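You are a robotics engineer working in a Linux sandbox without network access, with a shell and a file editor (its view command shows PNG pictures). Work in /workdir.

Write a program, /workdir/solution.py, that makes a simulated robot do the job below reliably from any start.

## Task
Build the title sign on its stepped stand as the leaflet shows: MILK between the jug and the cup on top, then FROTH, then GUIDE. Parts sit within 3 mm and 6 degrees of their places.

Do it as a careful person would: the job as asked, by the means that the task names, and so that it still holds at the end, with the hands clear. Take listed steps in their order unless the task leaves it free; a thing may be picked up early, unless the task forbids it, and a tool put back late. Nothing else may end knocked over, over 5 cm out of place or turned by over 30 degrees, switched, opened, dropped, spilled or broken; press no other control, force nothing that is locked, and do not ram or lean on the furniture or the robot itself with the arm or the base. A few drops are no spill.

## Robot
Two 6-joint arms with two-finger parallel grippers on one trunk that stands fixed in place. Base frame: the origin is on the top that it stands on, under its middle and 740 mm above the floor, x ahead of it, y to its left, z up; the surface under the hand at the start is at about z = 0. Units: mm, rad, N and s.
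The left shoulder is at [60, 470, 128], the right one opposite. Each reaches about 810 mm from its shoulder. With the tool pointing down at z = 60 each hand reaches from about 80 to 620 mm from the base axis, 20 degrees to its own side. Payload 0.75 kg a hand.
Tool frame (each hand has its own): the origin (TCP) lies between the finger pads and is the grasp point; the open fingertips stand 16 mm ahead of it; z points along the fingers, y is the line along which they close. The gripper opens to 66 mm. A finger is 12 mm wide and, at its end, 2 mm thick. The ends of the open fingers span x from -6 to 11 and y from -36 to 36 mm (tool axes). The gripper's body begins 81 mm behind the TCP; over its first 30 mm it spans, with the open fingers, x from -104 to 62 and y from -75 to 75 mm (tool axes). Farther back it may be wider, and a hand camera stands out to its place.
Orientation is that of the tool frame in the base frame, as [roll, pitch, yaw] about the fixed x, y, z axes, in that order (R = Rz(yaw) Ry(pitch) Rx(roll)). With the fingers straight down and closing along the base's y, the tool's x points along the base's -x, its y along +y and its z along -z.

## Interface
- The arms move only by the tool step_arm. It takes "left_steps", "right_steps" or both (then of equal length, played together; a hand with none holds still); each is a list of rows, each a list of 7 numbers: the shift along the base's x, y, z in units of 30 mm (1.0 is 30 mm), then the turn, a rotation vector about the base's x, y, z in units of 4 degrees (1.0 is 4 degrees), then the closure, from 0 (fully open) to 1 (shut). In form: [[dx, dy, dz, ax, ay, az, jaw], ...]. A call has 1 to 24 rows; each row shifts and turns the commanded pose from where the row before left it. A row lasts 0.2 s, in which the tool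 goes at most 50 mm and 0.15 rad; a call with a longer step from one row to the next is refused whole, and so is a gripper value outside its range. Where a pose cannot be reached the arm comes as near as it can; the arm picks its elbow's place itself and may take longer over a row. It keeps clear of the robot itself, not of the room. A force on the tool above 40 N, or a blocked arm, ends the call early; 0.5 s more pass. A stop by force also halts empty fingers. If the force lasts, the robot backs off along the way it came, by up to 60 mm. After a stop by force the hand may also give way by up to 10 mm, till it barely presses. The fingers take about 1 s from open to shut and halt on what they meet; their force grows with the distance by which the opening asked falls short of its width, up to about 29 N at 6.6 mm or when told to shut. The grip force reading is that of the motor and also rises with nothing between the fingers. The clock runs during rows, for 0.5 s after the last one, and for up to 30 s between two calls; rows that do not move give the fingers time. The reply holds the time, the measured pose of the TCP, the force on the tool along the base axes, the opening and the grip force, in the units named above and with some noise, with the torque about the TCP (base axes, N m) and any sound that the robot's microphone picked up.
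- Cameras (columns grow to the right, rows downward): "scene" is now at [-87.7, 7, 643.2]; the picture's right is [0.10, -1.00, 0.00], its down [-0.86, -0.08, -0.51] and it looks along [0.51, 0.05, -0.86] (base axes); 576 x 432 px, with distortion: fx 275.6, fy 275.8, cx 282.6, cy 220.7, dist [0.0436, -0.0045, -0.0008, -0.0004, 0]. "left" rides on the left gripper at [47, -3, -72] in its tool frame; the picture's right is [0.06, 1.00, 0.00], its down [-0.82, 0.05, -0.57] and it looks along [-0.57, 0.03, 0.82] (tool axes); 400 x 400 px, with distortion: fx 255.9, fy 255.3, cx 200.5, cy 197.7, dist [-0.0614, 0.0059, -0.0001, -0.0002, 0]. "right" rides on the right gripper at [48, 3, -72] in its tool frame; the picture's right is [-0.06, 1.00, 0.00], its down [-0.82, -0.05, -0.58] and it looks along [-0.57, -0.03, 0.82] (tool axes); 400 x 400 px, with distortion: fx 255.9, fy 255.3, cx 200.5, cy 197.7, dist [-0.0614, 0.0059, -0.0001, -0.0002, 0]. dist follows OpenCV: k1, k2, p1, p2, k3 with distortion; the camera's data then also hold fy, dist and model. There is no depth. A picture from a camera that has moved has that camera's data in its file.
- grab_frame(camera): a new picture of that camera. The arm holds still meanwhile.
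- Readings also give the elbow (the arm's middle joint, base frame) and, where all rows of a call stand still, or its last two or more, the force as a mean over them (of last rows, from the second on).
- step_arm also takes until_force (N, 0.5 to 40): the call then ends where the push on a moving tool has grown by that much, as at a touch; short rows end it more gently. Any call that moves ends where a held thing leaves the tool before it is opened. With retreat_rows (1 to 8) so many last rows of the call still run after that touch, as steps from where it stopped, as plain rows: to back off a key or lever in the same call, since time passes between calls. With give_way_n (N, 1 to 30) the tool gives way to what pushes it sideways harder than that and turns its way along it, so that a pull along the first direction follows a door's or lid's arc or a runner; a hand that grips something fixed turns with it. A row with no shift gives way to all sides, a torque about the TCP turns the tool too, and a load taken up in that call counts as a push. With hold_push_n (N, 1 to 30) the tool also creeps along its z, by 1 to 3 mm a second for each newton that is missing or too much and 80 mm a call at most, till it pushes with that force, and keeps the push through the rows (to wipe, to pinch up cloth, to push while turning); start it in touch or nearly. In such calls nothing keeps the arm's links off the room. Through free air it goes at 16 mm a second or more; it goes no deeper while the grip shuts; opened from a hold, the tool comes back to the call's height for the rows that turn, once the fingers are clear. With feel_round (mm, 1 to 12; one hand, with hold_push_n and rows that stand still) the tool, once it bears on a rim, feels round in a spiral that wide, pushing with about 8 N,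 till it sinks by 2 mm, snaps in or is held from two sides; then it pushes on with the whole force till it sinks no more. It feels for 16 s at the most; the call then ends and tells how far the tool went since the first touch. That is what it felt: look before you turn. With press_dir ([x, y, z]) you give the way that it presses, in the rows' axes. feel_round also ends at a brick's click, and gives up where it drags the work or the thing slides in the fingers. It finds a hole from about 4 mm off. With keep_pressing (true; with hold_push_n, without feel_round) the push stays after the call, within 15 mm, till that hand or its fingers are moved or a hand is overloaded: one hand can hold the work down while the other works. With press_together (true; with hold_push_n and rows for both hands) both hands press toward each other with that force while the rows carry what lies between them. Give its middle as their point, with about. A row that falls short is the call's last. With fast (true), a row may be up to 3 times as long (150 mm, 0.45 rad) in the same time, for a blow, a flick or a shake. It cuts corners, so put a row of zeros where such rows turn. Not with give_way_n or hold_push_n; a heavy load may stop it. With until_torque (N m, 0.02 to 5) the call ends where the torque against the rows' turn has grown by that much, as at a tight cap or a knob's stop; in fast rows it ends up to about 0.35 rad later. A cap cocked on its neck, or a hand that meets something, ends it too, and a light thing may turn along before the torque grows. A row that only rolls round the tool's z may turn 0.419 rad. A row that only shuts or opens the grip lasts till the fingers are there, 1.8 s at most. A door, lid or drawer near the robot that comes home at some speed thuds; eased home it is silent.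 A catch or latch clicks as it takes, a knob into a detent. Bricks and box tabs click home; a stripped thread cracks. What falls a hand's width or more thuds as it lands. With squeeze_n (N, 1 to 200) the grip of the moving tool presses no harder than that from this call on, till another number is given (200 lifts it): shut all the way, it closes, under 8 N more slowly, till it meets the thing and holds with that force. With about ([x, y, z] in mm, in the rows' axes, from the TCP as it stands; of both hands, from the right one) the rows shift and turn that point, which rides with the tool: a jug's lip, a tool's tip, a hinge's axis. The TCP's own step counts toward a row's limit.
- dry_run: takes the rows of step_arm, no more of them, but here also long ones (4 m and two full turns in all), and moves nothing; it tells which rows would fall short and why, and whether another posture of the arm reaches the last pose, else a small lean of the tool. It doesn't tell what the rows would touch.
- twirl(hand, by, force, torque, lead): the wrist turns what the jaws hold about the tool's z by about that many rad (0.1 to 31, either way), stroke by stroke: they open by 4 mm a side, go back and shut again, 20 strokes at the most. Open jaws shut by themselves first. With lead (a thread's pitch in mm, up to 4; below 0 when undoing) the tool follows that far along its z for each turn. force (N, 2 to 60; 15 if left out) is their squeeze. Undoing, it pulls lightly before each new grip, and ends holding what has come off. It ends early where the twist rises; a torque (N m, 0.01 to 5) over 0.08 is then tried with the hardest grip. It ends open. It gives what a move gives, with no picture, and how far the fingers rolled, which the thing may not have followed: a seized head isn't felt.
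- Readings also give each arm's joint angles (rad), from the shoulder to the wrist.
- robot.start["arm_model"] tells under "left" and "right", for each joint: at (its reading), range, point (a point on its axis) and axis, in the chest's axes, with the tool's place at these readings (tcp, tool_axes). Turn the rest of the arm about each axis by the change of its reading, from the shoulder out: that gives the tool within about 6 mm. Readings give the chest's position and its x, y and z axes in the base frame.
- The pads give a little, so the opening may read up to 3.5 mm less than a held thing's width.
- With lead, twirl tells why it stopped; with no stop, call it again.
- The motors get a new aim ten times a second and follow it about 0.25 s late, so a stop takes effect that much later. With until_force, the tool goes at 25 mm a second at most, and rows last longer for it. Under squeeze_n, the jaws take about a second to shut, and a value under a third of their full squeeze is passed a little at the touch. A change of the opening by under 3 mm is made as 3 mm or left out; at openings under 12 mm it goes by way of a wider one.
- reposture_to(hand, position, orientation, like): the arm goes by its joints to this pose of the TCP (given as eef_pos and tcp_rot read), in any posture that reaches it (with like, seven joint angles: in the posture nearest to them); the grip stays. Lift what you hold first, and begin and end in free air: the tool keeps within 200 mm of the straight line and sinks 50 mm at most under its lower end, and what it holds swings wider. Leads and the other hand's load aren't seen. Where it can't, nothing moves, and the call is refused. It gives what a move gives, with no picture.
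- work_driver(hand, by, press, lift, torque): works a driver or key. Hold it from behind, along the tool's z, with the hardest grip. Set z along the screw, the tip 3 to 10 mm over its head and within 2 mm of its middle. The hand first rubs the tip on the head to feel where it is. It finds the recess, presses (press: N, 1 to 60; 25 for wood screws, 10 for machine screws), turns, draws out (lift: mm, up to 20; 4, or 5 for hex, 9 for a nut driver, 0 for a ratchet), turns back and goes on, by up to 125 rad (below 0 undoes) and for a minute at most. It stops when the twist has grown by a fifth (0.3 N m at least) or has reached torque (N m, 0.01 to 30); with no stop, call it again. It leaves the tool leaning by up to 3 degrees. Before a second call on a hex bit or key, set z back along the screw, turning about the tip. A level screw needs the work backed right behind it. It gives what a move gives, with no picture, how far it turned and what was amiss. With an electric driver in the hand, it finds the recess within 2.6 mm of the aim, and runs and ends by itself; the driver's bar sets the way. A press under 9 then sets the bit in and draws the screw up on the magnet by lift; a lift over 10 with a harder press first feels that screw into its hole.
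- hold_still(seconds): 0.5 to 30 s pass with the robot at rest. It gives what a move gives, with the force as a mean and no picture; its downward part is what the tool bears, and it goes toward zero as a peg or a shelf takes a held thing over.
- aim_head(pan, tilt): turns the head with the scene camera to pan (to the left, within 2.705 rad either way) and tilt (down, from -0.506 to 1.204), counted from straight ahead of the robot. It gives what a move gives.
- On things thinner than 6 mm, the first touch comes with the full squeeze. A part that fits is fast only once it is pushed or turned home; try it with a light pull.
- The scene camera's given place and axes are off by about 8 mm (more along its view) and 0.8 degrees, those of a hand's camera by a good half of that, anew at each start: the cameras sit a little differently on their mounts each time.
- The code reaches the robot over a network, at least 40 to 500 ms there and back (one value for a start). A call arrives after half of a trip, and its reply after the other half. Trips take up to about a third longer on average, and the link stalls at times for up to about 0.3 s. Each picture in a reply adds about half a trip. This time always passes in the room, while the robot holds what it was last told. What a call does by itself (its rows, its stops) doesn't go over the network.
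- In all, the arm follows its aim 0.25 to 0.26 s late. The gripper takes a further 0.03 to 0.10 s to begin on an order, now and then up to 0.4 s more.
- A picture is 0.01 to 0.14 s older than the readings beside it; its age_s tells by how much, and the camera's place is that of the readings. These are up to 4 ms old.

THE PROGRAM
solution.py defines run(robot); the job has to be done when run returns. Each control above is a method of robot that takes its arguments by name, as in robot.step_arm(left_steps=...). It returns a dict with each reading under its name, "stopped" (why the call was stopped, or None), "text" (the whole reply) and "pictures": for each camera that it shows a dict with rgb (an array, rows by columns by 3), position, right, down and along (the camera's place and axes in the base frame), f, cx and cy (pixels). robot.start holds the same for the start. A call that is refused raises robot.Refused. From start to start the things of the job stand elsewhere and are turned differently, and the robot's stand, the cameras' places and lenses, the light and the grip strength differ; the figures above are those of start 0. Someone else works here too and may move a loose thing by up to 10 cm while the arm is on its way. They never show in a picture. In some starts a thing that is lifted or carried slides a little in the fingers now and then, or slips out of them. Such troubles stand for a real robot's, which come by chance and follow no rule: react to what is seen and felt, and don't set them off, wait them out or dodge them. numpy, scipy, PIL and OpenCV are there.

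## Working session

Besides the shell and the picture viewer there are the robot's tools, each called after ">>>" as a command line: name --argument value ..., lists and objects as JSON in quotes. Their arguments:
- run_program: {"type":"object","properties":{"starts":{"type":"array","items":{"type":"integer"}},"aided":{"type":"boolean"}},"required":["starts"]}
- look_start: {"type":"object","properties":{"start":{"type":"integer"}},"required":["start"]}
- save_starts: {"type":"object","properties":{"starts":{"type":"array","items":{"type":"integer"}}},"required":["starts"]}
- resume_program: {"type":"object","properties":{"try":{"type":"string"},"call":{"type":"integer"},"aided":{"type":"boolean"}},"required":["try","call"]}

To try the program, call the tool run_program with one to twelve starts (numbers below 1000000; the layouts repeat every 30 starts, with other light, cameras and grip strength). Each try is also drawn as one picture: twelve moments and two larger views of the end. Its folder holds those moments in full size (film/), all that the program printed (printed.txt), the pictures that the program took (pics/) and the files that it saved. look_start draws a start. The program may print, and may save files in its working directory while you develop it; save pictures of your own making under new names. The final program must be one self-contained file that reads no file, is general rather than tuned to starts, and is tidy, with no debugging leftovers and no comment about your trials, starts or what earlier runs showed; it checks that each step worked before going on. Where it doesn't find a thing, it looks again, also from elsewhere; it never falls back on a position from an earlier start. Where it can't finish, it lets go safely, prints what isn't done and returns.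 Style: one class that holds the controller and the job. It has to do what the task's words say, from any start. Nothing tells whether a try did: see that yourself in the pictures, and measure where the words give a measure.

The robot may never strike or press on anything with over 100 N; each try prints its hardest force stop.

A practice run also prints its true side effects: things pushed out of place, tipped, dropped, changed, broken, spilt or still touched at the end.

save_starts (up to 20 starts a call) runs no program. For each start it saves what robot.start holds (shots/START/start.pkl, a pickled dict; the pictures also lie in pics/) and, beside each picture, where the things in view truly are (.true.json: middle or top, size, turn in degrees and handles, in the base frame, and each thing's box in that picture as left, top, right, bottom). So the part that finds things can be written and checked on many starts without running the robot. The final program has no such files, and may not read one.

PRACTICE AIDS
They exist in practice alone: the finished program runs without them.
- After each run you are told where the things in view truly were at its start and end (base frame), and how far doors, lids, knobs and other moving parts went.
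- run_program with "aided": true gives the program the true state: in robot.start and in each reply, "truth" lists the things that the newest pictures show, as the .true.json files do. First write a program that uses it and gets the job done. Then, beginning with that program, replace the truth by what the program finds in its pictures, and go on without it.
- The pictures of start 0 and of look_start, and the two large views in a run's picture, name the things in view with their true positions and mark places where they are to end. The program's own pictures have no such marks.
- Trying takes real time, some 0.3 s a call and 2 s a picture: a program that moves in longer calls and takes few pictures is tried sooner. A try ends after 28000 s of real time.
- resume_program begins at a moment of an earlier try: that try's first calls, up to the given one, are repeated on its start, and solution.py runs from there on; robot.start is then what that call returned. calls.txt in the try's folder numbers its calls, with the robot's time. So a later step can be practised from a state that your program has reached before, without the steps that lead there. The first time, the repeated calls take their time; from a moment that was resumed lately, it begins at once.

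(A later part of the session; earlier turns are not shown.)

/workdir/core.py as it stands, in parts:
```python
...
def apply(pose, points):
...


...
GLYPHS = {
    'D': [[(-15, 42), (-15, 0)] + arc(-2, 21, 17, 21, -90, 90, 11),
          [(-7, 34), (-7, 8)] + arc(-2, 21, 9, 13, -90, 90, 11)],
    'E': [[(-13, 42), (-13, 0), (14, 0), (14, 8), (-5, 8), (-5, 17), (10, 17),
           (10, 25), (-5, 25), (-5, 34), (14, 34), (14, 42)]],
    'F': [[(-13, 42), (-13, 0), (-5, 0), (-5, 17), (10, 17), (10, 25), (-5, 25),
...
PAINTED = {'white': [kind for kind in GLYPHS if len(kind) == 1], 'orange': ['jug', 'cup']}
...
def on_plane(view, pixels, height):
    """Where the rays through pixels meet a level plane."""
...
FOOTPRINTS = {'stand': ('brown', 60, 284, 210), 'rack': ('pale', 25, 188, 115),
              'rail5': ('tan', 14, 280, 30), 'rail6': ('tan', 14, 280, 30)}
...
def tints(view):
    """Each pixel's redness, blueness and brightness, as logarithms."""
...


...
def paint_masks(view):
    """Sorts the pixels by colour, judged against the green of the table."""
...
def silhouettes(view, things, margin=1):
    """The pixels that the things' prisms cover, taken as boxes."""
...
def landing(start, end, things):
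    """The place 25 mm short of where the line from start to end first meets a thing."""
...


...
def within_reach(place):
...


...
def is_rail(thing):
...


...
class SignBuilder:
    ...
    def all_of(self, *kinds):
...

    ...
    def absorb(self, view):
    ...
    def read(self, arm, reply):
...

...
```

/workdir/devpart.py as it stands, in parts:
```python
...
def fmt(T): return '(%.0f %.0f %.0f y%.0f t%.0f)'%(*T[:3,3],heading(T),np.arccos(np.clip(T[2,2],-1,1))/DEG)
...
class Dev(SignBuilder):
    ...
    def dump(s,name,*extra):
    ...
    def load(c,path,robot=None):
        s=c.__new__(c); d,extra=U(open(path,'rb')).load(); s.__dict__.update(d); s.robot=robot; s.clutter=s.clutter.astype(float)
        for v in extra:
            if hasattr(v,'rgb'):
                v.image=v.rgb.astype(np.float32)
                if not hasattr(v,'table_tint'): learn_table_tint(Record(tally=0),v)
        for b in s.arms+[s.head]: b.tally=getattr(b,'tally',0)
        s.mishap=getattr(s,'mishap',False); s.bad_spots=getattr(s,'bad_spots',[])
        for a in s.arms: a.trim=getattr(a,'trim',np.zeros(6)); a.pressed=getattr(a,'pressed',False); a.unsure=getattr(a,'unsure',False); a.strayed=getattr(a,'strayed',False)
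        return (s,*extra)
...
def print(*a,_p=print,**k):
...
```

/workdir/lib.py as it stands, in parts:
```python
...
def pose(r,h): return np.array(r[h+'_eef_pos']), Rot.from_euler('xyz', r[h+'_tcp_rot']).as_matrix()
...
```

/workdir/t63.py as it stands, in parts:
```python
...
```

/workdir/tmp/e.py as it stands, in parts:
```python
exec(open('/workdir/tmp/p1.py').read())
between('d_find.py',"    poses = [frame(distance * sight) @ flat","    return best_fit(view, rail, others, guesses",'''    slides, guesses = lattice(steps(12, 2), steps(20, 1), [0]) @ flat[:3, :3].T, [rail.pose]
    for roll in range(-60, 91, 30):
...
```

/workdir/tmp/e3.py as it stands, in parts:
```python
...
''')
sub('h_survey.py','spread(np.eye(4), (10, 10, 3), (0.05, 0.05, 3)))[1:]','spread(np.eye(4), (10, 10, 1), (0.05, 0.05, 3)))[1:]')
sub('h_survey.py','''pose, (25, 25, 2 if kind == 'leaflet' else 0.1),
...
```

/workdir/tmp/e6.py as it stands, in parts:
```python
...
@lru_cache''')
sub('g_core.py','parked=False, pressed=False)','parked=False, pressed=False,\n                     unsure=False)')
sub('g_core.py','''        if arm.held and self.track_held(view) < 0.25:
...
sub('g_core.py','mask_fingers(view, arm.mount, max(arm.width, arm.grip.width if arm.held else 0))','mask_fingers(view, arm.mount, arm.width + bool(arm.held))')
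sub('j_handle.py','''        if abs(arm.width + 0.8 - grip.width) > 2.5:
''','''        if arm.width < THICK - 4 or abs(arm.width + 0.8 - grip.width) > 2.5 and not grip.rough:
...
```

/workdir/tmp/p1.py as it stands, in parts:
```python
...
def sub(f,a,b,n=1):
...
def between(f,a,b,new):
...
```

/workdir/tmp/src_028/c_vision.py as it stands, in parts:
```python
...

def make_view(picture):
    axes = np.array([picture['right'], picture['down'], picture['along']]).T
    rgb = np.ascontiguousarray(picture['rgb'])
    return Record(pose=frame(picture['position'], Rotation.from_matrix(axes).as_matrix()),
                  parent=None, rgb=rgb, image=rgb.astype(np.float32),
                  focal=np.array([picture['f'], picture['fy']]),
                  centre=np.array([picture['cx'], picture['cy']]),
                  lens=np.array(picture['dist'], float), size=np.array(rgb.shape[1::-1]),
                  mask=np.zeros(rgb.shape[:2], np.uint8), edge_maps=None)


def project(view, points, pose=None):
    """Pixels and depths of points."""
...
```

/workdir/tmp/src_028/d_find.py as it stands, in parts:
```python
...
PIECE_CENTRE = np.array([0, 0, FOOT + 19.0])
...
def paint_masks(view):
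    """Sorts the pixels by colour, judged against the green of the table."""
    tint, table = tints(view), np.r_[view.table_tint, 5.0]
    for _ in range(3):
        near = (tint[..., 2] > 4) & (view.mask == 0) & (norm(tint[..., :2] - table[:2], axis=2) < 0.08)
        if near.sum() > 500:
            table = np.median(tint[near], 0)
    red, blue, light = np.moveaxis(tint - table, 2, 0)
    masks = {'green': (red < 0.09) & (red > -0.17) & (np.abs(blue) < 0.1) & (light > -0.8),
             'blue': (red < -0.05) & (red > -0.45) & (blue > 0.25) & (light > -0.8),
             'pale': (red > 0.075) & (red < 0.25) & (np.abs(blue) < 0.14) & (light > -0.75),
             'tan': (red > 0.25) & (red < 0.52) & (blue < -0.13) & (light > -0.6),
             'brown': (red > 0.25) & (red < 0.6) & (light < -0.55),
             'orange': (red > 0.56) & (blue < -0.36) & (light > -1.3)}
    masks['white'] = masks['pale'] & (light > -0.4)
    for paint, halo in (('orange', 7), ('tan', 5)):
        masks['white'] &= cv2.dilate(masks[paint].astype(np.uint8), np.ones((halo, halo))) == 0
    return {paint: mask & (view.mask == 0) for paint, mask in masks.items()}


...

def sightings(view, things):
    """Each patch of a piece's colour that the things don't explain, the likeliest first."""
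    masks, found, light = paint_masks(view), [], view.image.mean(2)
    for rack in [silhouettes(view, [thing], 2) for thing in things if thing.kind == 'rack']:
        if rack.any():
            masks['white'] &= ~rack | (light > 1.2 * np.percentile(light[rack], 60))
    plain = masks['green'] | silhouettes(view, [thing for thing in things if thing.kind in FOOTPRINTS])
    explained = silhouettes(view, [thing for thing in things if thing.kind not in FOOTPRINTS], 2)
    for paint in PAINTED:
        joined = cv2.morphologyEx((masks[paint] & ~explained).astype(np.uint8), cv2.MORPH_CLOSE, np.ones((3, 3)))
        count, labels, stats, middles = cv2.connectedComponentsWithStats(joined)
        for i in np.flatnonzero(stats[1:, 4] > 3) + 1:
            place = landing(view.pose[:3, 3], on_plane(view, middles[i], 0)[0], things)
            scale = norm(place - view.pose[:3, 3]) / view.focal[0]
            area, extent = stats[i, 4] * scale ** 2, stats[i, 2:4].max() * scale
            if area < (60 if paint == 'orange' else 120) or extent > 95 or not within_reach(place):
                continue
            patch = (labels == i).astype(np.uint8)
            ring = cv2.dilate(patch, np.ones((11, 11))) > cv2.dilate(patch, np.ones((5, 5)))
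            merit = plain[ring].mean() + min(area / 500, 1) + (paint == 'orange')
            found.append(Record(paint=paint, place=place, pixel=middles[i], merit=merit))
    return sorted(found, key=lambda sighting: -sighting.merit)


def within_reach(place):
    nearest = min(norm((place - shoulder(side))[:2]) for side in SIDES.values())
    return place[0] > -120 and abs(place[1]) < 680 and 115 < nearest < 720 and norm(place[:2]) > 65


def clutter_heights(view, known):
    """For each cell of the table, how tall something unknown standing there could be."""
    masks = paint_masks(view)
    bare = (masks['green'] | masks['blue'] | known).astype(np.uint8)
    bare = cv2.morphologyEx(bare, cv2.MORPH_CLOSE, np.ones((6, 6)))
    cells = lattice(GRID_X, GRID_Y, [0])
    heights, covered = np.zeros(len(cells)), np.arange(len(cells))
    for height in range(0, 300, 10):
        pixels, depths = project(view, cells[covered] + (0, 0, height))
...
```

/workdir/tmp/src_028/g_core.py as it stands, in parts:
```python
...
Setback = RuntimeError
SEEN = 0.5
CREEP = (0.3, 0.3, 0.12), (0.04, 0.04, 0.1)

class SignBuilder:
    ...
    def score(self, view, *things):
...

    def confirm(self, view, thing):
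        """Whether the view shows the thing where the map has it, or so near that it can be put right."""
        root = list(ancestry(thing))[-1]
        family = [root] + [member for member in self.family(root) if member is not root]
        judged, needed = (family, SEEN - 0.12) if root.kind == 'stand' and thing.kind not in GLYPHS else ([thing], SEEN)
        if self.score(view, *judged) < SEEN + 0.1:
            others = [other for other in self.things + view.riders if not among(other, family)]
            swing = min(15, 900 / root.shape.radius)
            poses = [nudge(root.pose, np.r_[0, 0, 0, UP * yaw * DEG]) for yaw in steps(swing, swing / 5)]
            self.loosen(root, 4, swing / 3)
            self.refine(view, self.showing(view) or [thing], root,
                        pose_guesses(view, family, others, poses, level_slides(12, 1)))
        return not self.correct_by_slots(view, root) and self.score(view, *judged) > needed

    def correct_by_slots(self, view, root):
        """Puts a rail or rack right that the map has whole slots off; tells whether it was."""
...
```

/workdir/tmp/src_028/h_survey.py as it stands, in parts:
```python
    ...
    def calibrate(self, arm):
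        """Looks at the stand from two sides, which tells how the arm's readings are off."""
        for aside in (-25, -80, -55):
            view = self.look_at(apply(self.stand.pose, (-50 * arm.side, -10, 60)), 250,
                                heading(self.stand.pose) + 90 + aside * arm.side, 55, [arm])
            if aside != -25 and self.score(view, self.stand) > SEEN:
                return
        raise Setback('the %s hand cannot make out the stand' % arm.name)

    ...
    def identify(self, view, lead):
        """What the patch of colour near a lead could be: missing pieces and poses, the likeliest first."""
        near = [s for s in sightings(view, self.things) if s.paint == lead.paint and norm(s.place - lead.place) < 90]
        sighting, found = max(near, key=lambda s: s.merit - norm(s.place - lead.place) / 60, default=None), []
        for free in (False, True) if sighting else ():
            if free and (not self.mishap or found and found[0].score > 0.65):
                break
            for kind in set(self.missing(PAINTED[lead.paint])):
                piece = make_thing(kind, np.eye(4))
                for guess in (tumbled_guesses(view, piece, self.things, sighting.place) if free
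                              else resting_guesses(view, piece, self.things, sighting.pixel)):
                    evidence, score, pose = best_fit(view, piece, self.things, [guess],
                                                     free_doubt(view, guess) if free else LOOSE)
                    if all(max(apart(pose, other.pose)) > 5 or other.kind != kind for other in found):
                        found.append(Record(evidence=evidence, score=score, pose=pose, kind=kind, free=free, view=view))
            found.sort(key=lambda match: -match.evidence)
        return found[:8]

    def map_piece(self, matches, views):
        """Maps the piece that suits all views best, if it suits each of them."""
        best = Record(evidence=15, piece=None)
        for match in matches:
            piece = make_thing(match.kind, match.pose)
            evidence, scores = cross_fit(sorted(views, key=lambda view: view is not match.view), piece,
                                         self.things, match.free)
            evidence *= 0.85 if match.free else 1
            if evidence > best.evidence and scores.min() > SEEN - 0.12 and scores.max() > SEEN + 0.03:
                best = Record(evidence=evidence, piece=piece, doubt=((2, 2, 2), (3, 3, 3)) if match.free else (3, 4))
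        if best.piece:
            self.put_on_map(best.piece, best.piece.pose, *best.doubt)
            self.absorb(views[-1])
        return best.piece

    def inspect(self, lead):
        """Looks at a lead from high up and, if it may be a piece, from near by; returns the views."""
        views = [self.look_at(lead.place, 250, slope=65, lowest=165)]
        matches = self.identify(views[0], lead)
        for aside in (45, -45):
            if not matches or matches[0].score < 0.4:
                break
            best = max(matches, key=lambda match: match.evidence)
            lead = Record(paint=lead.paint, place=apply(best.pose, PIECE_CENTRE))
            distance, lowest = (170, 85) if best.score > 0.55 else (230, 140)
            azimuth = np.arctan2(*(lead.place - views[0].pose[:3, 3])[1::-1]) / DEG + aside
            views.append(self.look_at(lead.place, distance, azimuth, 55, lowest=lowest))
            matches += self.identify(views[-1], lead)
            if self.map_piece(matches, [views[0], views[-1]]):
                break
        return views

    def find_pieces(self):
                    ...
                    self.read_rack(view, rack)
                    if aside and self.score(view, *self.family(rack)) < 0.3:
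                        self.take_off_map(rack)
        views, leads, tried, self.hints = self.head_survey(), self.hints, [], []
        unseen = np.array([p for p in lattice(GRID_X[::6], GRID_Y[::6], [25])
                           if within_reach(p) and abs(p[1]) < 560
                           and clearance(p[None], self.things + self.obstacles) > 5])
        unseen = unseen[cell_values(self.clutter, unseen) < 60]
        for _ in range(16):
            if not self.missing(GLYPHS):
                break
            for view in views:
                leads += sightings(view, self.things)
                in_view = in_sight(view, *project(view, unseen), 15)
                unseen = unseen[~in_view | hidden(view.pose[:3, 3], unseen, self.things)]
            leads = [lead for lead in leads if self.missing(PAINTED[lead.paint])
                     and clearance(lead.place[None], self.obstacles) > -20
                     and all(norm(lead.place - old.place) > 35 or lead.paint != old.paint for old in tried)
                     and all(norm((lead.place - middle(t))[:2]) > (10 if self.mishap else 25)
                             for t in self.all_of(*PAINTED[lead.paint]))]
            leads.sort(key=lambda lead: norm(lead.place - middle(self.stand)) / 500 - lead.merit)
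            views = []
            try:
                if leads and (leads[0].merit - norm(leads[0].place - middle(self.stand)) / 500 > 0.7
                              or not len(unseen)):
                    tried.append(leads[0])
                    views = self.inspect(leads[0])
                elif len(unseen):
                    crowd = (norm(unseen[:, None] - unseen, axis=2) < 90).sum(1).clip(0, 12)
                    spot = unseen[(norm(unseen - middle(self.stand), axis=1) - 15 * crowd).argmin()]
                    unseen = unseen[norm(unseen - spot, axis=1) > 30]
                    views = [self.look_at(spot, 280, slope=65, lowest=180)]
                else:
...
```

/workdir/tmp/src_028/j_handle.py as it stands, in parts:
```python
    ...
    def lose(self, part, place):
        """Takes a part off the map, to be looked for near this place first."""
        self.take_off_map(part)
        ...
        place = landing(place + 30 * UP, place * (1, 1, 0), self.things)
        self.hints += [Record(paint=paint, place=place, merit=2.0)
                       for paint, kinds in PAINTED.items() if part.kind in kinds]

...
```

View /workdir/tmp/a.png

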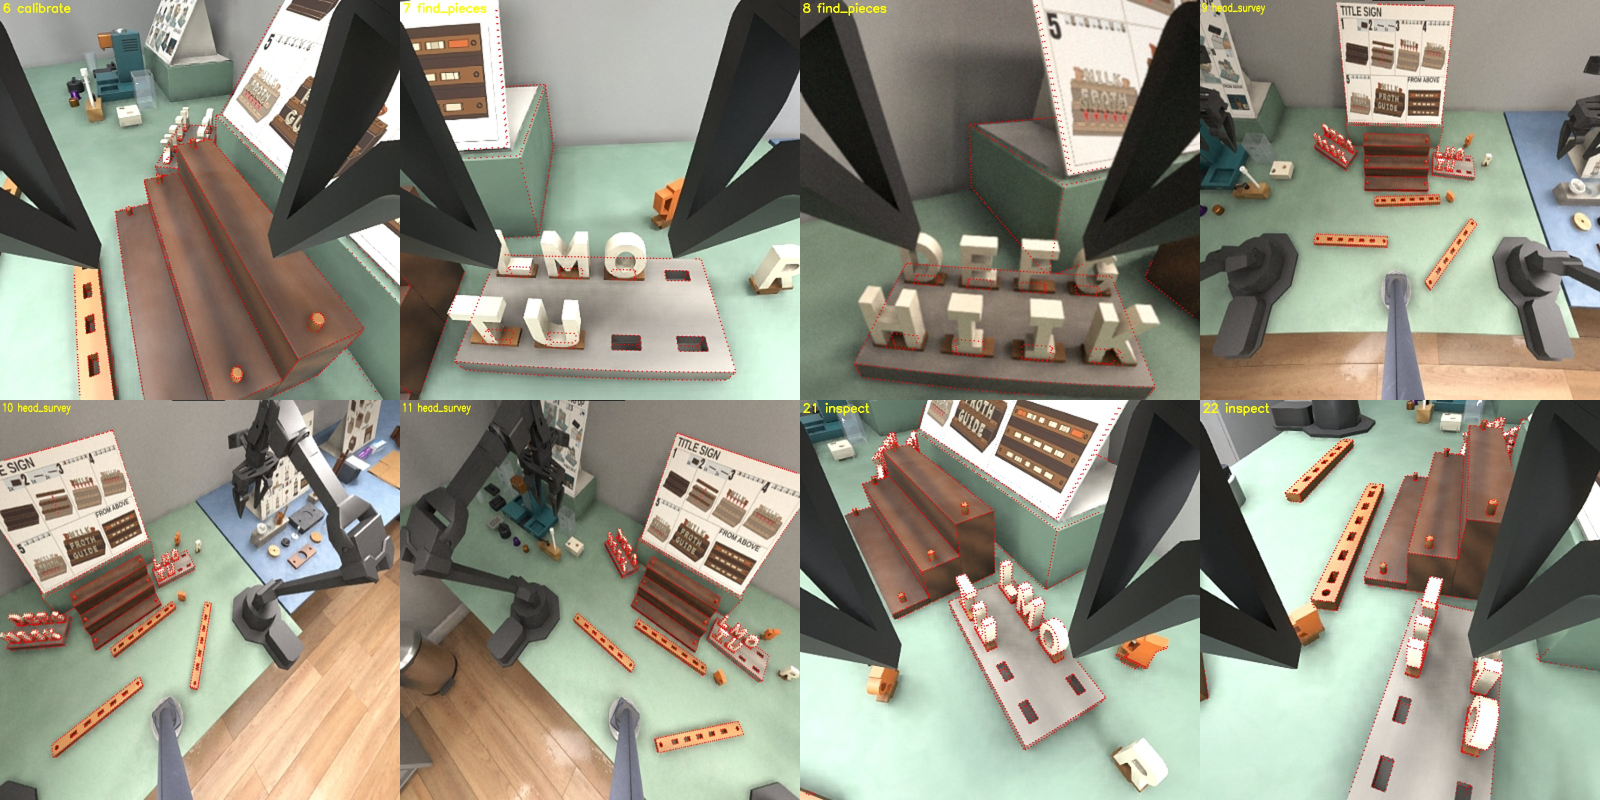

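```bash
cd /workdir; cat harness.py; ls runs | awk -F_ '{print $1}' | uniq -c | tail -12; cat > t66.py <<'E'
from harness import *
import glob,re,pickle
def feats(view,things):
    masks, found, light = paint_masks(view), [], view.image.mean(2)
    t=tints(view)
    for rack in [silhouettes(view, [thing], 2) for thing in things if thing.kind == 'rack']:
        if rack.any():
            masks['white'] &= ~rack | (light > 1.2 * np.percentile(light[rack], 60))
    fixtures=silhouettes(view, [thing for thing in things if thing.kind in FOOTPRINTS],2)
    explained = silhouettes(view, [thing for thing in things if thing.kind not in FOOTPRINTS], 2)
    soft=cv2.GaussianBlur(np.log(view.image+10),(0,0),0.8)
    sharp=(cv2.dilate(soft,np.ones((5,5)))-cv2.erode(soft,np.ones((5,5)))).max(2)
    red,blue=np.moveaxis(t[...,:2]-view.table_tint,2,0)
    warm=(red>.25)&(blue<-.13)&(view.mask==0)&(t[...,2]>np.median(t[...,2][masks['green']])-.6 if masks['green'].any() else True)
    P={'white':masks['white'],'orange':masks['orange']|warm&~fixtures}
    for paint in PAINTED:
        joined = cv2.morphologyEx((P[paint] & ~explained).astype(np.uint8), cv2.MORPH_CLOSE, np.ones((3, 3)))
        count, labels, stats, middles = cv2.connectedComponentsWithStats(joined)
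        for i in np.flatnonzero(stats[1:, 4] > 3) + 1:
            place = landing(view.pose[:3, 3], on_plane(view, middles[i], 0)[0], things)
            scale = norm(place - view.pose[:3, 3]) / view.focal[0]
            area, extent = stats[i, 4] * scale ** 2, stats[i, 2:4].max() * scale
            if area < (60 if paint == 'orange' else 120) or extent > 95 or not within_reach(place): continue
            patch = (labels == i).astype(np.uint8)
            ring = cv2.dilate(patch, np.ones((11, 11))) > cv2.dilate(patch, np.ones((5, 5)))
            rim = patch>cv2.erode(patch,np.ones((3,3)))
            p=patch>0
            found.append(dict(paint=paint,place=place,pixel=middles[i],area=area,extent=extent,green=masks['green'][ring].mean(),fixring=(fixtures&~masks['green'])[ring].mean(),fix=fixtures[p].mean(),sharp=np.median(sharp[rim]),strict=masks['orange'][p].mean(),red=np.median(red[p]),
               tan=masks['tan'][ring].mean()+masks['brown'][ring].mean()))
    return found
out=[]
for d in sorted(glob.glob('runs/02[128]_*')):
    L=open(d+'/log.txt').read().split('\n'); pieces=[]; last=0; first=None
    for l in L:
        m=re.match(r'  view (\d+)',l)
        if m: last=int(m.group(1))
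        if l.startswith('PLAN') and first is None: first=last
        m=re.match(r'     \+ (\w+) \((\S+) (\S+) (\S+) ',l)
        if m and m.group(1) in GLYPHS and abs(float(m.group(4))-20)>1.5 and float(m.group(4))<50: pieces.append((m.group(1),np.array([float(x) for x in m.groups()[1:]]),last))
    if first is None: continue
    if '123' in d: pieces+=[('cup',np.array([292,-229,11.]),999)]
    if '121' in d: pieces+=[('cup',np.array([198,-105,6.]),999)]
    for l in L:
        m=re.match(r'  view (\d+) (\w) (head_survey|inspect|find_pieces)',l)
        if m and 3<int(m.group(1))<=first:
            n=int(m.group(1)); s,v=Dev.load(d+'/v%03d.pkl'%n); s.__class__=SignBuilder; s.absorb(v)
            if len(s.all_of(*PAINTED['white']))<10: continue
            for f in feats(v,s.things):
                near=[(k) for k,p,at in pieces if at>=n and norm((p-f['place'])[:2])<45]
                f.update(run=d[5:],n=n,cam=m.group(2),true=any(k in PAINTED[f['paint']] for k in near),other=bool(near)); out.append(f)
    print(d,first,len(out),flush=True)
pickle.dump(out,open('tmp/leads.pkl','wb'))
E
time python t66.py | tail -3
```

```text
from core import *
import core
exec(open('/workdir/devpart.py').read())
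core.grips_for=grips_for
import glob,types
def kind_of(name):
    if name.startswith('letter'): return name[-1].upper()
    for k,v in (('jug','jug'),('cup picture','cup'),('five-slot','rail5'),('six-slot','rail6'),('sign stand','stand'),('rack','rack')):
        if k in name: return v
def truth_things(items):
    out=[]
    for t in items:
        k=kind_of(t['name'])
        if not k or t['size'][0] not in(34,280,284,188): continue
        c=np.array(t['centre']); R=turn(z=t['yaw'])@turn(x=t['tilt'] if t['tilt']>60 else 0)
        if k in GLYPHS: P=frame(c)@R@shift(z=(11-t['size'][2]/2))
        else: P=level(c[0],c[1],t['foot_top_z'][0],t['yaw'])
        out.append((k,P))
    return out
def seed(n):
    st=pickle.load(open('/workdir/shots/%d/start.pkl'%n,'rb')); s=Dev(types.SimpleNamespace(start=st,calls=0,time=0,dry_run=lambda **k:{'text':''})); seen=[]
    for f in glob.glob('/workdir/shots/%d/pics/*.true.json'%n):
        d=json.load(open(f))
        for k,P in truth_things(d['things']):
            if all(apart(P,Q)[0]>3 for _,Q in seen): seen.append((k,P))
    for names in ('DEFGHIIK','LMO_TU__'):
        k,P=next((k,P) for k,P in seen if k in names and k!='I' and len(k)==1)
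        R=P@inv(shift(*RACK_SEATS[names.index(k)],20)); R[2,3]=0
        seen.append(('rack',R))
        for k,q in zip(names.replace('O_','OR' if not any(k=='R' for k,_ in seen) and n%3 else 'O_'),RACK_SEATS):
            if k!='_' and all(apart(R@shift(*q,20),Q)[0]>8 for _,Q in seen): seen.append((k,R@shift(*q,20)))
    for k,P in seen: SignBuilder.put_on_map(s,make_thing(k,P),P,1,1)
    v=make_view(st['pictures']['scene']); learn_table_tint(s.head,v); sc,P=s.locate_leaflet(v); SignBuilder.put_on_map(s,make_thing('leaflet',P),P,1,1)
    return s,v
      1 014
      2 015
      3 016
      1 017
     12 018
      1 019
     12 020
     12 021
     12 022
      1 026
      1 027
     12 028
runs/028_start132 20 2923
runs/028_start147 22 2991
runs/028_start85 28 3092
real	4m22.266s
user	7m55.286s
sys	0m2.980s
```

```bash
cd /workdir; cat > t67.py <<'E'
import pickle,numpy as np
np.set_printoptions(precision=2,suppress=True,linewidth=200)
D=pickle.load(open('tmp/leads.pkl','rb'))
for paint in('white','orange'):
  for cam in('h','lr'):
    for true in(True,False):
        X=[d for d in D if d['paint']==paint and d['cam'] in cam and d['true']==true and (true or not d['other'])]
        print(paint,cam,true,len(X))
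        for k in('area','extent','green','fix','sharp','strict','red','tan'):
            if paint=='white' and k in('strict',):continue
            print('    %-7s'%k,np.percentile([d[k] for d in X],[2,10,25,50,75,90,98]))
E
python t67.py
```

```text
white h True 59
    area    [ 407.97  889.93 1209.08 1612.51 2089.37 2411.51 2823.74]
    extent  [30.5  48.34 51.12 60.44 66.54 77.05 83.99]
    green   [0.65 0.79 0.86 0.94 1.   1.   1.  ]
    fix     [0. 0. 0. 0. 0. 0. 0.]
    sharp   [0.41 0.46 0.51 0.57 0.66 0.69 0.77]
    red     [0.14 0.14 0.16 0.16 0.17 0.18 0.19]
    tan     [0.   0.   0.   0.   0.04 0.11 0.15]
white h False 506
    area    [ 122.95  137.44  189.33  364.11  804.05 1369.14 1906.2 ]
    extent  [20.6  29.28 40.99 56.3  72.4  84.56 92.13]
    green   [0.   0.21 0.28 0.43 0.52 0.59 0.7 ]
    fix     [0. 0. 0. 0. 1. 1. 1.]
    sharp   [0.06 0.24 0.47 0.59 0.76 0.94 1.1 ]
    red     [0.09 0.1  0.12 0.15 0.19 0.2  0.21]
    tan     [0.   0.   0.   0.07 0.22 0.47 0.55]
white lr True 76
    area    [ 231.09  701.81  919.7  1126.11 1404.45 1800.36 2037.23]
    extent  [27.96 44.53 47.39 51.76 57.28 62.46 69.31]
    green   [0.4  0.52 0.74 0.84 0.9  0.96 1.  ]
    fix     [0.   0.   0.   0.   0.   0.   0.03]
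    sharp   [0.32 0.39 0.46 0.51 0.58 0.71 0.95]
    red     [0.13 0.14 0.16 0.17 0.18 0.19 0.2 ]
    tan     [0.   0.01 0.03 0.09 0.14 0.2  0.34]
white lr False 509
    area    [ 125.22  141.97  177.39  310.29  956.01 3265.07 4817.82]
    extent  [16.66 23.36 33.56 51.67 73.29 84.1  92.38]
    green   [0.   0.02 0.27 0.44 0.53 0.72 1.  ]
    fix     [0. 0. 0. 1. 1. 1. 1.]
    sharp   [0.02 0.12 0.26 0.46 0.57 0.74 1.16]
    red     [0.08 0.11 0.14 0.17 0.19 0.2  0.21]
    tan     [0.   0.   0.   0.   0.13 0.39 0.56]
orange h True 171
    area    [ 465.16  775.28  941.11 1235.43 1783.17 2489.83 3608.33]
    extent  [30.9  37.41 41.93 50.09 59.87 74.77 93.99]
    green   [0.6  0.73 0.88 0.98 1.   1.   1.  ]
    fix     [0.   0.   0.   0.   0.   0.01 0.26]
    sharp   [0.62 0.71 0.78 0.85 0.93 1.02 1.1 ]
    strict  [0.17 0.33 0.48 0.59 0.69 0.76 0.86]
    red     [0.51 0.56 0.59 0.63 0.68 0.71 0.74]
    tan     [0.   0.   0.   0.   0.01 0.04 0.26]
orange h False 1426
    area    [  60.92   65.94   77.55   95.18  131.24  259.73 1114.44]
    extent  [ 9.67 12.46 14.75 17.31 20.86 26.95 65.4 ]
    green   [0.   0.01 0.06 0.1  0.16 0.34 0.85]
    fix     [0. 0. 1. 1. 1. 1. 1.]
    sharp   [0.07 0.46 1.18 1.43 1.58 1.71 1.88]
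    strict  [0.   0.   0.6  0.83 1.   1.   1.  ]
    red     [0.35 0.39 0.59 0.61 0.63 0.65 0.68]
    tan     [0.   0.11 0.64 0.75 0.82 0.88 0.95]
orange lr True 150
    area    [ 517.42  660.93  761.29  922.   1107.44 1283.95 1856.68]
    extent  [31.21 39.67 42.66 46.37 53.07 58.01 67.55]
    green   [0.25 0.62 0.78 0.9  0.97 1.   1.  ]
    fix     [0.   0.   0.   0.   0.   0.   0.09]
    sharp   [0.4  0.45 0.52 0.58 0.64 0.71 0.91]
    strict  [0.06 0.28 0.4  0.6  0.77 0.85 0.9 ]
    red     [0.39 0.51 0.59 0.66 0.71 0.73 0.76]
    tan     [0.   0.   0.   0.02 0.08 0.15 0.25]
orange lr False 159
    area    [  72.04  108.5   184.83 1199.19 2016.17 2443.44 3175.34]
    extent  [12.75 17.23 24.1  52.97 66.75 76.36 84.68]
    green   [0.   0.22 0.36 0.49 0.59 0.66 0.75]
    fix     [0. 0. 0. 0. 0. 0. 0.]
    sharp   [0.15 0.34 0.45 0.55 0.89 1.11 1.31]
    strict  [0.   0.   0.   0.   0.   0.34 0.73]
    red     [0.31 0.33 0.34 0.36 0.43 0.53 0.59]
    tan     [0.   0.01 0.06 0.17 0.25 0.36 0.63]
```

```bash
cd /workdir; cat >> t67.py <<'E'
print('-----')
def merit(d):
    if d['sharp']<.25 or d['area']<(100 if d['paint']=='orange' else 120) or (d['fix']>.5 and d['area']<300): return -9
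    m=2*(d['green']+.4*d['fixring'])+min(d['area']/600,1)-1
    if d['paint']=='orange': m+=min(1,4*d['strict'])-.5
    return m-np.hypot(d['place'][0]-400,d['place'][1])/500
for paint in('white','orange'):
  for cam in('h','lr'):
    for true in(True,False):
        X=[merit(d) for d in D if d['paint']==paint and d['cam'] in cam and d['true']==true and (true or not d['other'])]
        print(paint,cam,true,len(X),np.percentile(X,[2,10,25,50,75,90,98]),[int((np.array(X)>t).sum()) for t in (0,.3,.5,.7,1)])
for d in D:
    if (d['true'] and merit(d)<.5) or (not d['other'] and merit(d)>1): print(d['true'],d['run'],d['n'],d['cam'],d['paint'],d['place'].round(),'%.1f'%merit(d),*['%s %.2f'%(k,d[k]) for k in('area','green','fixring','fix','sharp','strict')])
E
python t67.py | sed -n '/-----/,$p' | cut -c1-170 | head -70
```

```text
-----
white h True 59 [0.08 0.22 0.76 0.93 1.06 1.12 1.2 ] [58, 52, 50, 46, 21]
white h False 506 [-9.   -9.   -9.   -1.08  0.02  0.36  0.7 ] [131, 57, 22, 11, 0]
white lr True 76 [-0.65  0.19  0.52  0.72  0.9   1.04  1.17] [71, 64, 59, 39, 12]
white lr False 509 [-9.   -9.   -9.   -9.   -0.02  0.55  0.91] [125, 73, 56, 28, 4]
orange h True 171 [0.97 1.34 1.48 1.63 1.83 1.97 2.03] [171, 171, 170, 169, 167]
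orange h False 1426 [-9.   -9.   -9.   -9.   -9.   -1.86  0.78] [71, 59, 50, 36, 0]
orange lr True 150 [0.44 1.03 1.24 1.53 1.67 1.82 1.95] [147, 147, 146, 142, 135]
orange lr False 159 [-9.   -9.   -1.55 -0.79 -0.46 -0.27  0.04] [4, 2, 2, 1, 1]
True 021_start19 11 h white [ 373. -472.   17.] 0.1 area 352.96 green 0.72 fixring 0.00 fix 0.00 sharp 1.37 strict 0.00
True 021_start19 19 r white [ 403. -491.   19.] 0.5 area 1397.35 green 0.74 fixring 0.00 fix 0.00 sharp 0.53 strict 0.00
False 021_start20 29 r white [336. 367.  14.] 1.1 area 4145.69 green 0.92 fixring 0.00 fix 0.00 sharp 0.65 strict 0.00
False 021_start20 32 l white [333. 362.  23.] 1.0 area 5130.87 green 0.87 fixring 0.00 fix 0.00 sharp 0.53 strict 0.00
True 021_start21 9 h white [ 437. -624.   15.] 0.5 area 2450.82 green 0.86 fixring 0.00 fix 0.00 sharp 0.66 strict 0.00
True 021_start21 10 h white [ 419. -604.   16.] 0.1 area 846.22 green 0.66 fixring 0.00 fix 0.00 sharp 0.70 strict 0.00
True 021_start21 14 r white [ 421. -626.   16.] 0.1 area 2441.17 green 0.69 fixring 0.00 fix 0.00 sharp 0.46 strict 0.00
False 021_start21 32 r white [ 480. -314.  138.] 1.3 area 1337.54 green 0.98 fixring 0.00 fix 0.00 sharp 0.88 strict 0.00
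True 021_start21 32 r white [ 416. -639.   14.] 0.5 area 1911.24 green 0.87 fixring 0.00 fix 0.00 sharp 0.46 strict 0.00
True 021_start21 33 h white [ 437. -625.   15.] 0.4 area 2453.78 green 0.82 fixring 0.00 fix 0.00 sharp 0.66 strict 0.00
True 021_start21 34 h white [ 419. -606.   16.] 0.1 area 802.54 green 0.65 fixring 0.00 fix 0.00 sharp 0.74 strict 0.00
True 022_start17 14 r white [ 425. -521.   20.] 0.3 area 1756.97 green 0.69 fixring 0.00 fix 0.00 sharp 0.53 strict 0.00
True 022_start20 10 h white [ 360. -593.   17.] 0.1 area 900.86 green 0.67 fixring 0.00 fix 0.00 sharp 0.42 strict 0.00
True 022_start29 11 h orange [ 528. -434.   16.] 0.4 area 199.60 green 0.73 fixring 0.00 fix 0.00 sharp 0.42 strict 1.00
True 022_start38 11 h white [ 523. -521.   15.] 0.2 area 922.63 green 0.65 fixring 0.00 fix 0.00 sharp 0.42 strict 0.00
True 022_start38 18 r white [ 537. -518.   17.] 0.2 area 1878.79 green 0.66 fixring 0.00 fix 0.00 sharp 0.60 strict 0.00
True 022_start40 11 h white [ 425. -413.   17.] 0.2 area 163.36 green 0.87 fixring 0.00 fix 0.00 sharp 0.78 strict 0.00
True 022_start5 19 r white [ 457. -519.   20.] 0.3 area 1232.84 green 0.66 fixring 0.00 fix 0.00 sharp 0.51 strict 0.00
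True 022_start53 14 r orange [ 634. -402.   22.] -0.1 area 1175.04 green 0.16 fixring 0.00 fix 0.00 sharp 0.54 strict 0.80
True 022_start53 15 r orange [ 635. -403.   22.] -0.2 area 1250.42 green 0.11 fixring 0.00 fix 0.00 sharp 0.56 strict 0.81
True 022_start53 16 r white [ 427. -477.   23.] 0.2 area 859.51 green 0.57 fixring 0.00 fix 0.00 sharp 0.65 strict 0.00
True 022_start53 16 r white [ 330. -208.   32.] -9.0 area 153.37 green 0.50 fixring 0.50 fix 1.00 sharp 0.37 strict 0.00
True 022_start54 13 r orange [ 352. -281.   23.] 0.5 area 342.13 green 0.98 fixring 0.00 fix 0.00 sharp 0.45 strict 0.00
True 022_start58 12 r white [ 456. -447.   18.] -0.6 area 246.18 green 0.44 fixring 0.00 fix 0.00 sharp 0.49 strict 0.00
True 028_start121 17 r white [ 423. -517.   20.] 0.3 area 1669.74 green 0.69 fixring 0.00 fix 0.00 sharp 0.51 strict 0.00
False 028_start121 19 l white [408. 386.  23.] 1.2 area 998.35 green 0.99 fixring 0.00 fix 0.00 sharp 0.82 strict 0.00
True 028_start123 23 r white [ 455. -427.   17.] 0.2 area 1429.13 green 0.52 fixring 0.00 fix 0.00 sharp 0.36 strict 0.00
True 028_start123 27 r orange [ 292. -236.   20.] -9.0 area 60.67 green 0.23 fixring 0.00 fix 0.00 sharp 0.38 strict 1.00
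True 028_start124 34 r white [ 419. -482.   19.] -0.5 area 303.24 green 0.46 fixring 0.00 fix 0.00 sharp 0.42 strict 0.00
True 028_start126 19 r white [ 574. -299.   14.] 0.2 area 620.26 green 0.47 fixring 0.00 fix 0.00 sharp 0.32 strict 0.00
True 028_start126 24 r white [ 550. -309.   22.] 0.4 area 1005.65 green 0.53 fixring 0.00 fix 0.00 sharp 0.40 strict 0.00
False 028_start127 21 l orange [ 253. -435.    8.] 1.3 area 1583.77 green 0.88 fixring 0.00 fix 0.00 sharp 1.10 strict 0.47
True 028_start129 12 r white [ 587. -477.   14.] -0.7 area 216.00 green 0.49 fixring 0.00 fix 0.00 sharp 0.32 strict 0.00
True 028_start129 14 r white [ 569. -484.   16.] -0.5 area 632.98 green 0.26 fixring 0.00 fix 0.00 sharp 0.49 strict 0.00
True 028_start131 11 h white [ 420. -342.   17.] -9.0 area 696.75 green 0.62 fixring 0.00 fix 0.00 sharp 0.25 strict 0.00
True 028_start131 17 r white [ 400. -345.   21.] 0.2 area 698.76 green 0.36 fixring 0.21 fix 0.04 sharp 0.79 strict 0.00
```

```bash
cd /workdir; cat > tmp/e1.py <<'E'
exec(open('/workdir/tmp/p1.py').read())
between('d_find.py','def sightings(','def within_reach(','''def sightings(view, things):
    """Each patch of a piece's colour that the things don't explain, the likeliest first.

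    A likely patch has sharp edges, a piece's size and bare table all round it.
    """
    masks, found, light = paint_masks(view), [], view.image.mean(2)
    for rack in [silhouettes(view, [thing], 2) for thing in things if thing.kind == 'rack']:
        if rack.any():
            masks['white'] &= ~rack | (light > 1.2 * np.percentile(light[rack], 60))
    fixtures = silhouettes(view, [thing for thing in things if thing.kind in FOOTPRINTS], 2)
    explained = silhouettes(view, [thing for thing in things if thing.kind not in FOOTPRINTS], 2)
    plain = np.maximum(masks['green'], 0.4 * fixtures)
    contrast = cv2.morphologyEx(cv2.GaussianBlur(np.log(view.image + 10), (0, 0), 0.8), cv2.MORPH_GRADIENT,
                                np.ones((5, 5))).max(2)
    # Under a sheen, orange looks much like wood.
    for paint, mask in (('white', masks['white']), ('orange', masks['orange'] | masks['warm'] & ~fixtures)):
        joined = cv2.morphologyEx((mask & ~explained).astype(np.uint8), cv2.MORPH_CLOSE, np.ones((3, 3)))
        count, labels, stats, middles = cv2.connectedComponentsWithStats(joined)
        for i in np.flatnonzero(stats[1:, 4] > 3) + 1:
            place = landing(view.pose[:3, 3], on_plane(view, middles[i], 0)[0], things)
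            scale = norm(place - view.pose[:3, 3]) / view.focal[0]
            area, extent = stats[i, 4] * scale ** 2, stats[i, 2:4].max() * scale
            if not 100 < area < 4000 or extent > 105 or not within_reach(place):
                continue
            patch = (labels == i).astype(np.uint8)
            rim, body = patch > cv2.erode(patch, np.ones((3, 3))), patch > 0
            if np.median(contrast[rim]) < 0.2 or area < 300 and fixtures[body].mean() > 0.5:
                continue
            ring = cv2.dilate(patch, np.ones((11, 11))) > cv2.dilate(patch, np.ones((5, 5)))
            merit = 2 * plain[ring].mean() + min(area / 600, 1) - 1
            if paint == 'orange':
                merit += min(4 * masks['orange'][body].mean(), 1) - 0.5
            found.append(Record(paint=paint, place=place, pixel=middles[i], merit=merit))
    return sorted(found, key=lambda sighting: -sighting.merit)


''')
sub('d_find.py',"""             'tan': (red > 0.25) & (red < 0.52) & (blue < -0.13) & (light > -0.6),
""","""             'warm': (red > 0.25) & (blue < -0.13) & (light > -0.6),
""")
sub('d_find.py',"""    masks['white'] = masks['pale'] & (light > -0.4)
""","""    masks.update(tan=masks['warm'] & (red < 0.52), white=masks['pale'] & (light > -0.4))
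""")
sub('c_vision.py',"""def make_view(picture):
""","""def brightened(rgb):
    return rgb.astype(np.float32) * float(np.clip(150 / max(np.percentile(rgb.mean(2), 75), 1), 1, 2))


def make_view(picture):
""")
sub('c_vision.py',"""                  parent=None, rgb=rgb, image=rgb.astype(np.float32),
""","""                  parent=None, rgb=rgb, image=brightened(rgb),
""")
sub('g_core.py',"""        judged, needed = (family, SEEN - 0.12) if root.kind == 'stand' and thing.kind not in GLYPHS else ([thing], SEEN)
""","""        judged = family if root.kind == 'stand' and thing.kind not in GLYPHS else [thing]
""")
sub('g_core.py',"""        return not self.correct_by_slots(view, root) and self.score(view, *judged) > needed
""","""        return not self.correct_by_slots(view, root) and self.score(view, *judged) > (SEEN if is_rail(root) else FAINT)
""")
sub('g_core.py',"SEEN = 0.5\n","# Scores above which a thing counts as seen, and as still there.\nSEEN, FAINT = 0.5, 0.38\n")
sub('h_survey.py',"if aside != -25 and self.score(view, self.stand) > SEEN:","if aside != -25 and self.score(view, self.stand) > SEEN - 0.06:")
sub('h_survey.py',"scores.min() > SEEN - 0.12 and","scores.min() > FAINT and")
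sub('h_survey.py',"""        sighting, found = max(near,""","""        if lead.merit > 1.4:
            near.append(Record(place=lead.place, pixel=project(view, lead.place)[0], merit=0))
        sighting, found = max(near,""")
sub('h_survey.py',"lead = Record(paint=lead.paint, place=apply(best.pose, PIECE_CENTRE))","lead = Record(paint=lead.paint, place=apply(best.pose, PIECE_CENTRE), merit=0)")
sub('h_survey.py',"for _ in range(16):","for _ in range(20):")
sub('h_survey.py',"/ 500 > 0.7\n","/ 500 > 0.3\n")
sub('j_handle.py',"merit=2.0)","merit=2.5)")
E
python tmp/e1.py; sed -i 's/v.image=v.rgb.astype(np.float32)/v.image=brightened(v.rgb)/' devpart.py; ./build.sh main_full.py; python t63.py 028_start123:12,  2>/dev/null; python t63.py 028_start123:12 028_start121:105 028_start123:9 028_start123:21
cat > t68.py <<'E'
from harness import *
for a,pl,paint in (('028_start123:12',(292,-229,20),'orange'),('028_start121:105',(198,-105,22),'orange'),('028_start121:383',(198,-105,22),'orange'),('028_start123:21',(440,-420,20),'white'),('028_start123:23',(440,-420,20),'white')):
    d,i=a.split(':'); s,v=Dev.load('runs/%s/v%03d.pkl'%(d,int(i))); s.__class__=SignBuilder; s.absorb(v); s.mishap=False
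    r=s.identify(v,Record(paint=paint,place=np.array(pl,float),merit=2)); print(a,*['%s %.0f %.2f %s;'%(m.kind,m.evidence,m.score,fmt(m.pose)) for m in r[:3]])
E
python t68.py
```

```text
028_start123:12 [-0.15 -0.11] [('orange', [291.0, -228.0, 23.0], np.float64(1.8)), ('white', [371.0, -310.0, 40.0], np.float64(0.9))]
028_start121:105 [-0.14 -0.15] [('orange', [205.0, -118.0, 24.0], np.float64(1.7)), ('white', [406.0, 457.0, 9.0], np.float64(1.2)), ('white', [313.0, 145.0, 33.0], np.float64(1.0)), ('orange', [235.0, 643.0, 7.0], np.float64(0.8)), ('orange', [310.0, 551.0, 8.0], np.float64(0.5)), ('orange', [289.0, 470.0, 9.0], np.float64(-0.9))]
028_start123:9 [-0.11 -0.15] [('orange', [296.0, -232.0, 20.0], np.float64(2.5)), ('orange', [552.0, -364.0, 16.0], np.float64(2.4)), ('white', [454.0, -429.0, 17.0], np.float64(2.0)), ('white', [372.0, -304.0, 36.0], np.float64(1.2)), ('white', [-95.0, -69.0, 25.0], np.float64(0.4)), ('white', [346.0, 620.0, 16.0], np.float64(0.3))]
028_start123:21 [-0.15 -0.11] [('orange', [286.0, -231.0, 21.0], np.float64(1.7)), ('white', [447.0, -422.0, 22.0], np.float64(1.6)), ('white', [549.0, -212.0, 114.0], np.float64(0.1))]
028_start123:12 jug 24 0.69 (286 -233 11 y-130 t0); jug 17 0.61 (288 -231 11 y50 t0); cup 15 0.59 (289 -230 11 y-130 t0);
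028_start121:105 cup 55 0.74 (211 -126 6 y10 t90); cup 19 0.51 (211 -126 6 y-171 t90); cup 4 0.42 (207 -121 11 y12 t0);
028_start121:383 cup 55 0.75 (211 -126 6 y9 t90); cup 15 0.49 (211 -126 6 y-170 t90); cup 6 0.43 (207 -121 11 y11 t0);
028_start123:21 R 50 0.69 (438 -419 11 y-93 t0); R 7 0.43 (438 -419 11 y-86 t0); R -1 0.38 (438 -413 17 y72 t95);
028_start123:23 R 40 0.73 (438 -420 11 y-92 t0); R 21 0.57 (440 -420 11 y-86 t0); R 7 0.45 (449 -428 46 y-90 t180);
```

```bash
cd /workdir; for r in 018 020 021 022 028; do echo $r $(ls -d runs/${r}_* | sed 's/.*start//' | awk '{print $1%30}' | sort -n | tr '\n' ' '); done; grep -n "\.rgb\|rgb=" src/*.py
```

```text
018 0 1 2 4 7 10 11 12 23 24 27 28
020 1 3 5 6 8 9 11 13 14 15 16 17
021 5 14 15 16 17 18 19 20 21 22 25 26
022 1 5 8 10 13 16 17 20 23 24 28 29
028 0 1 2 3 4 6 7 9 11 12 25 27
src/c_vision.py:11:                  parent=None, rgb=rgb, image=brightened(rgb),
```

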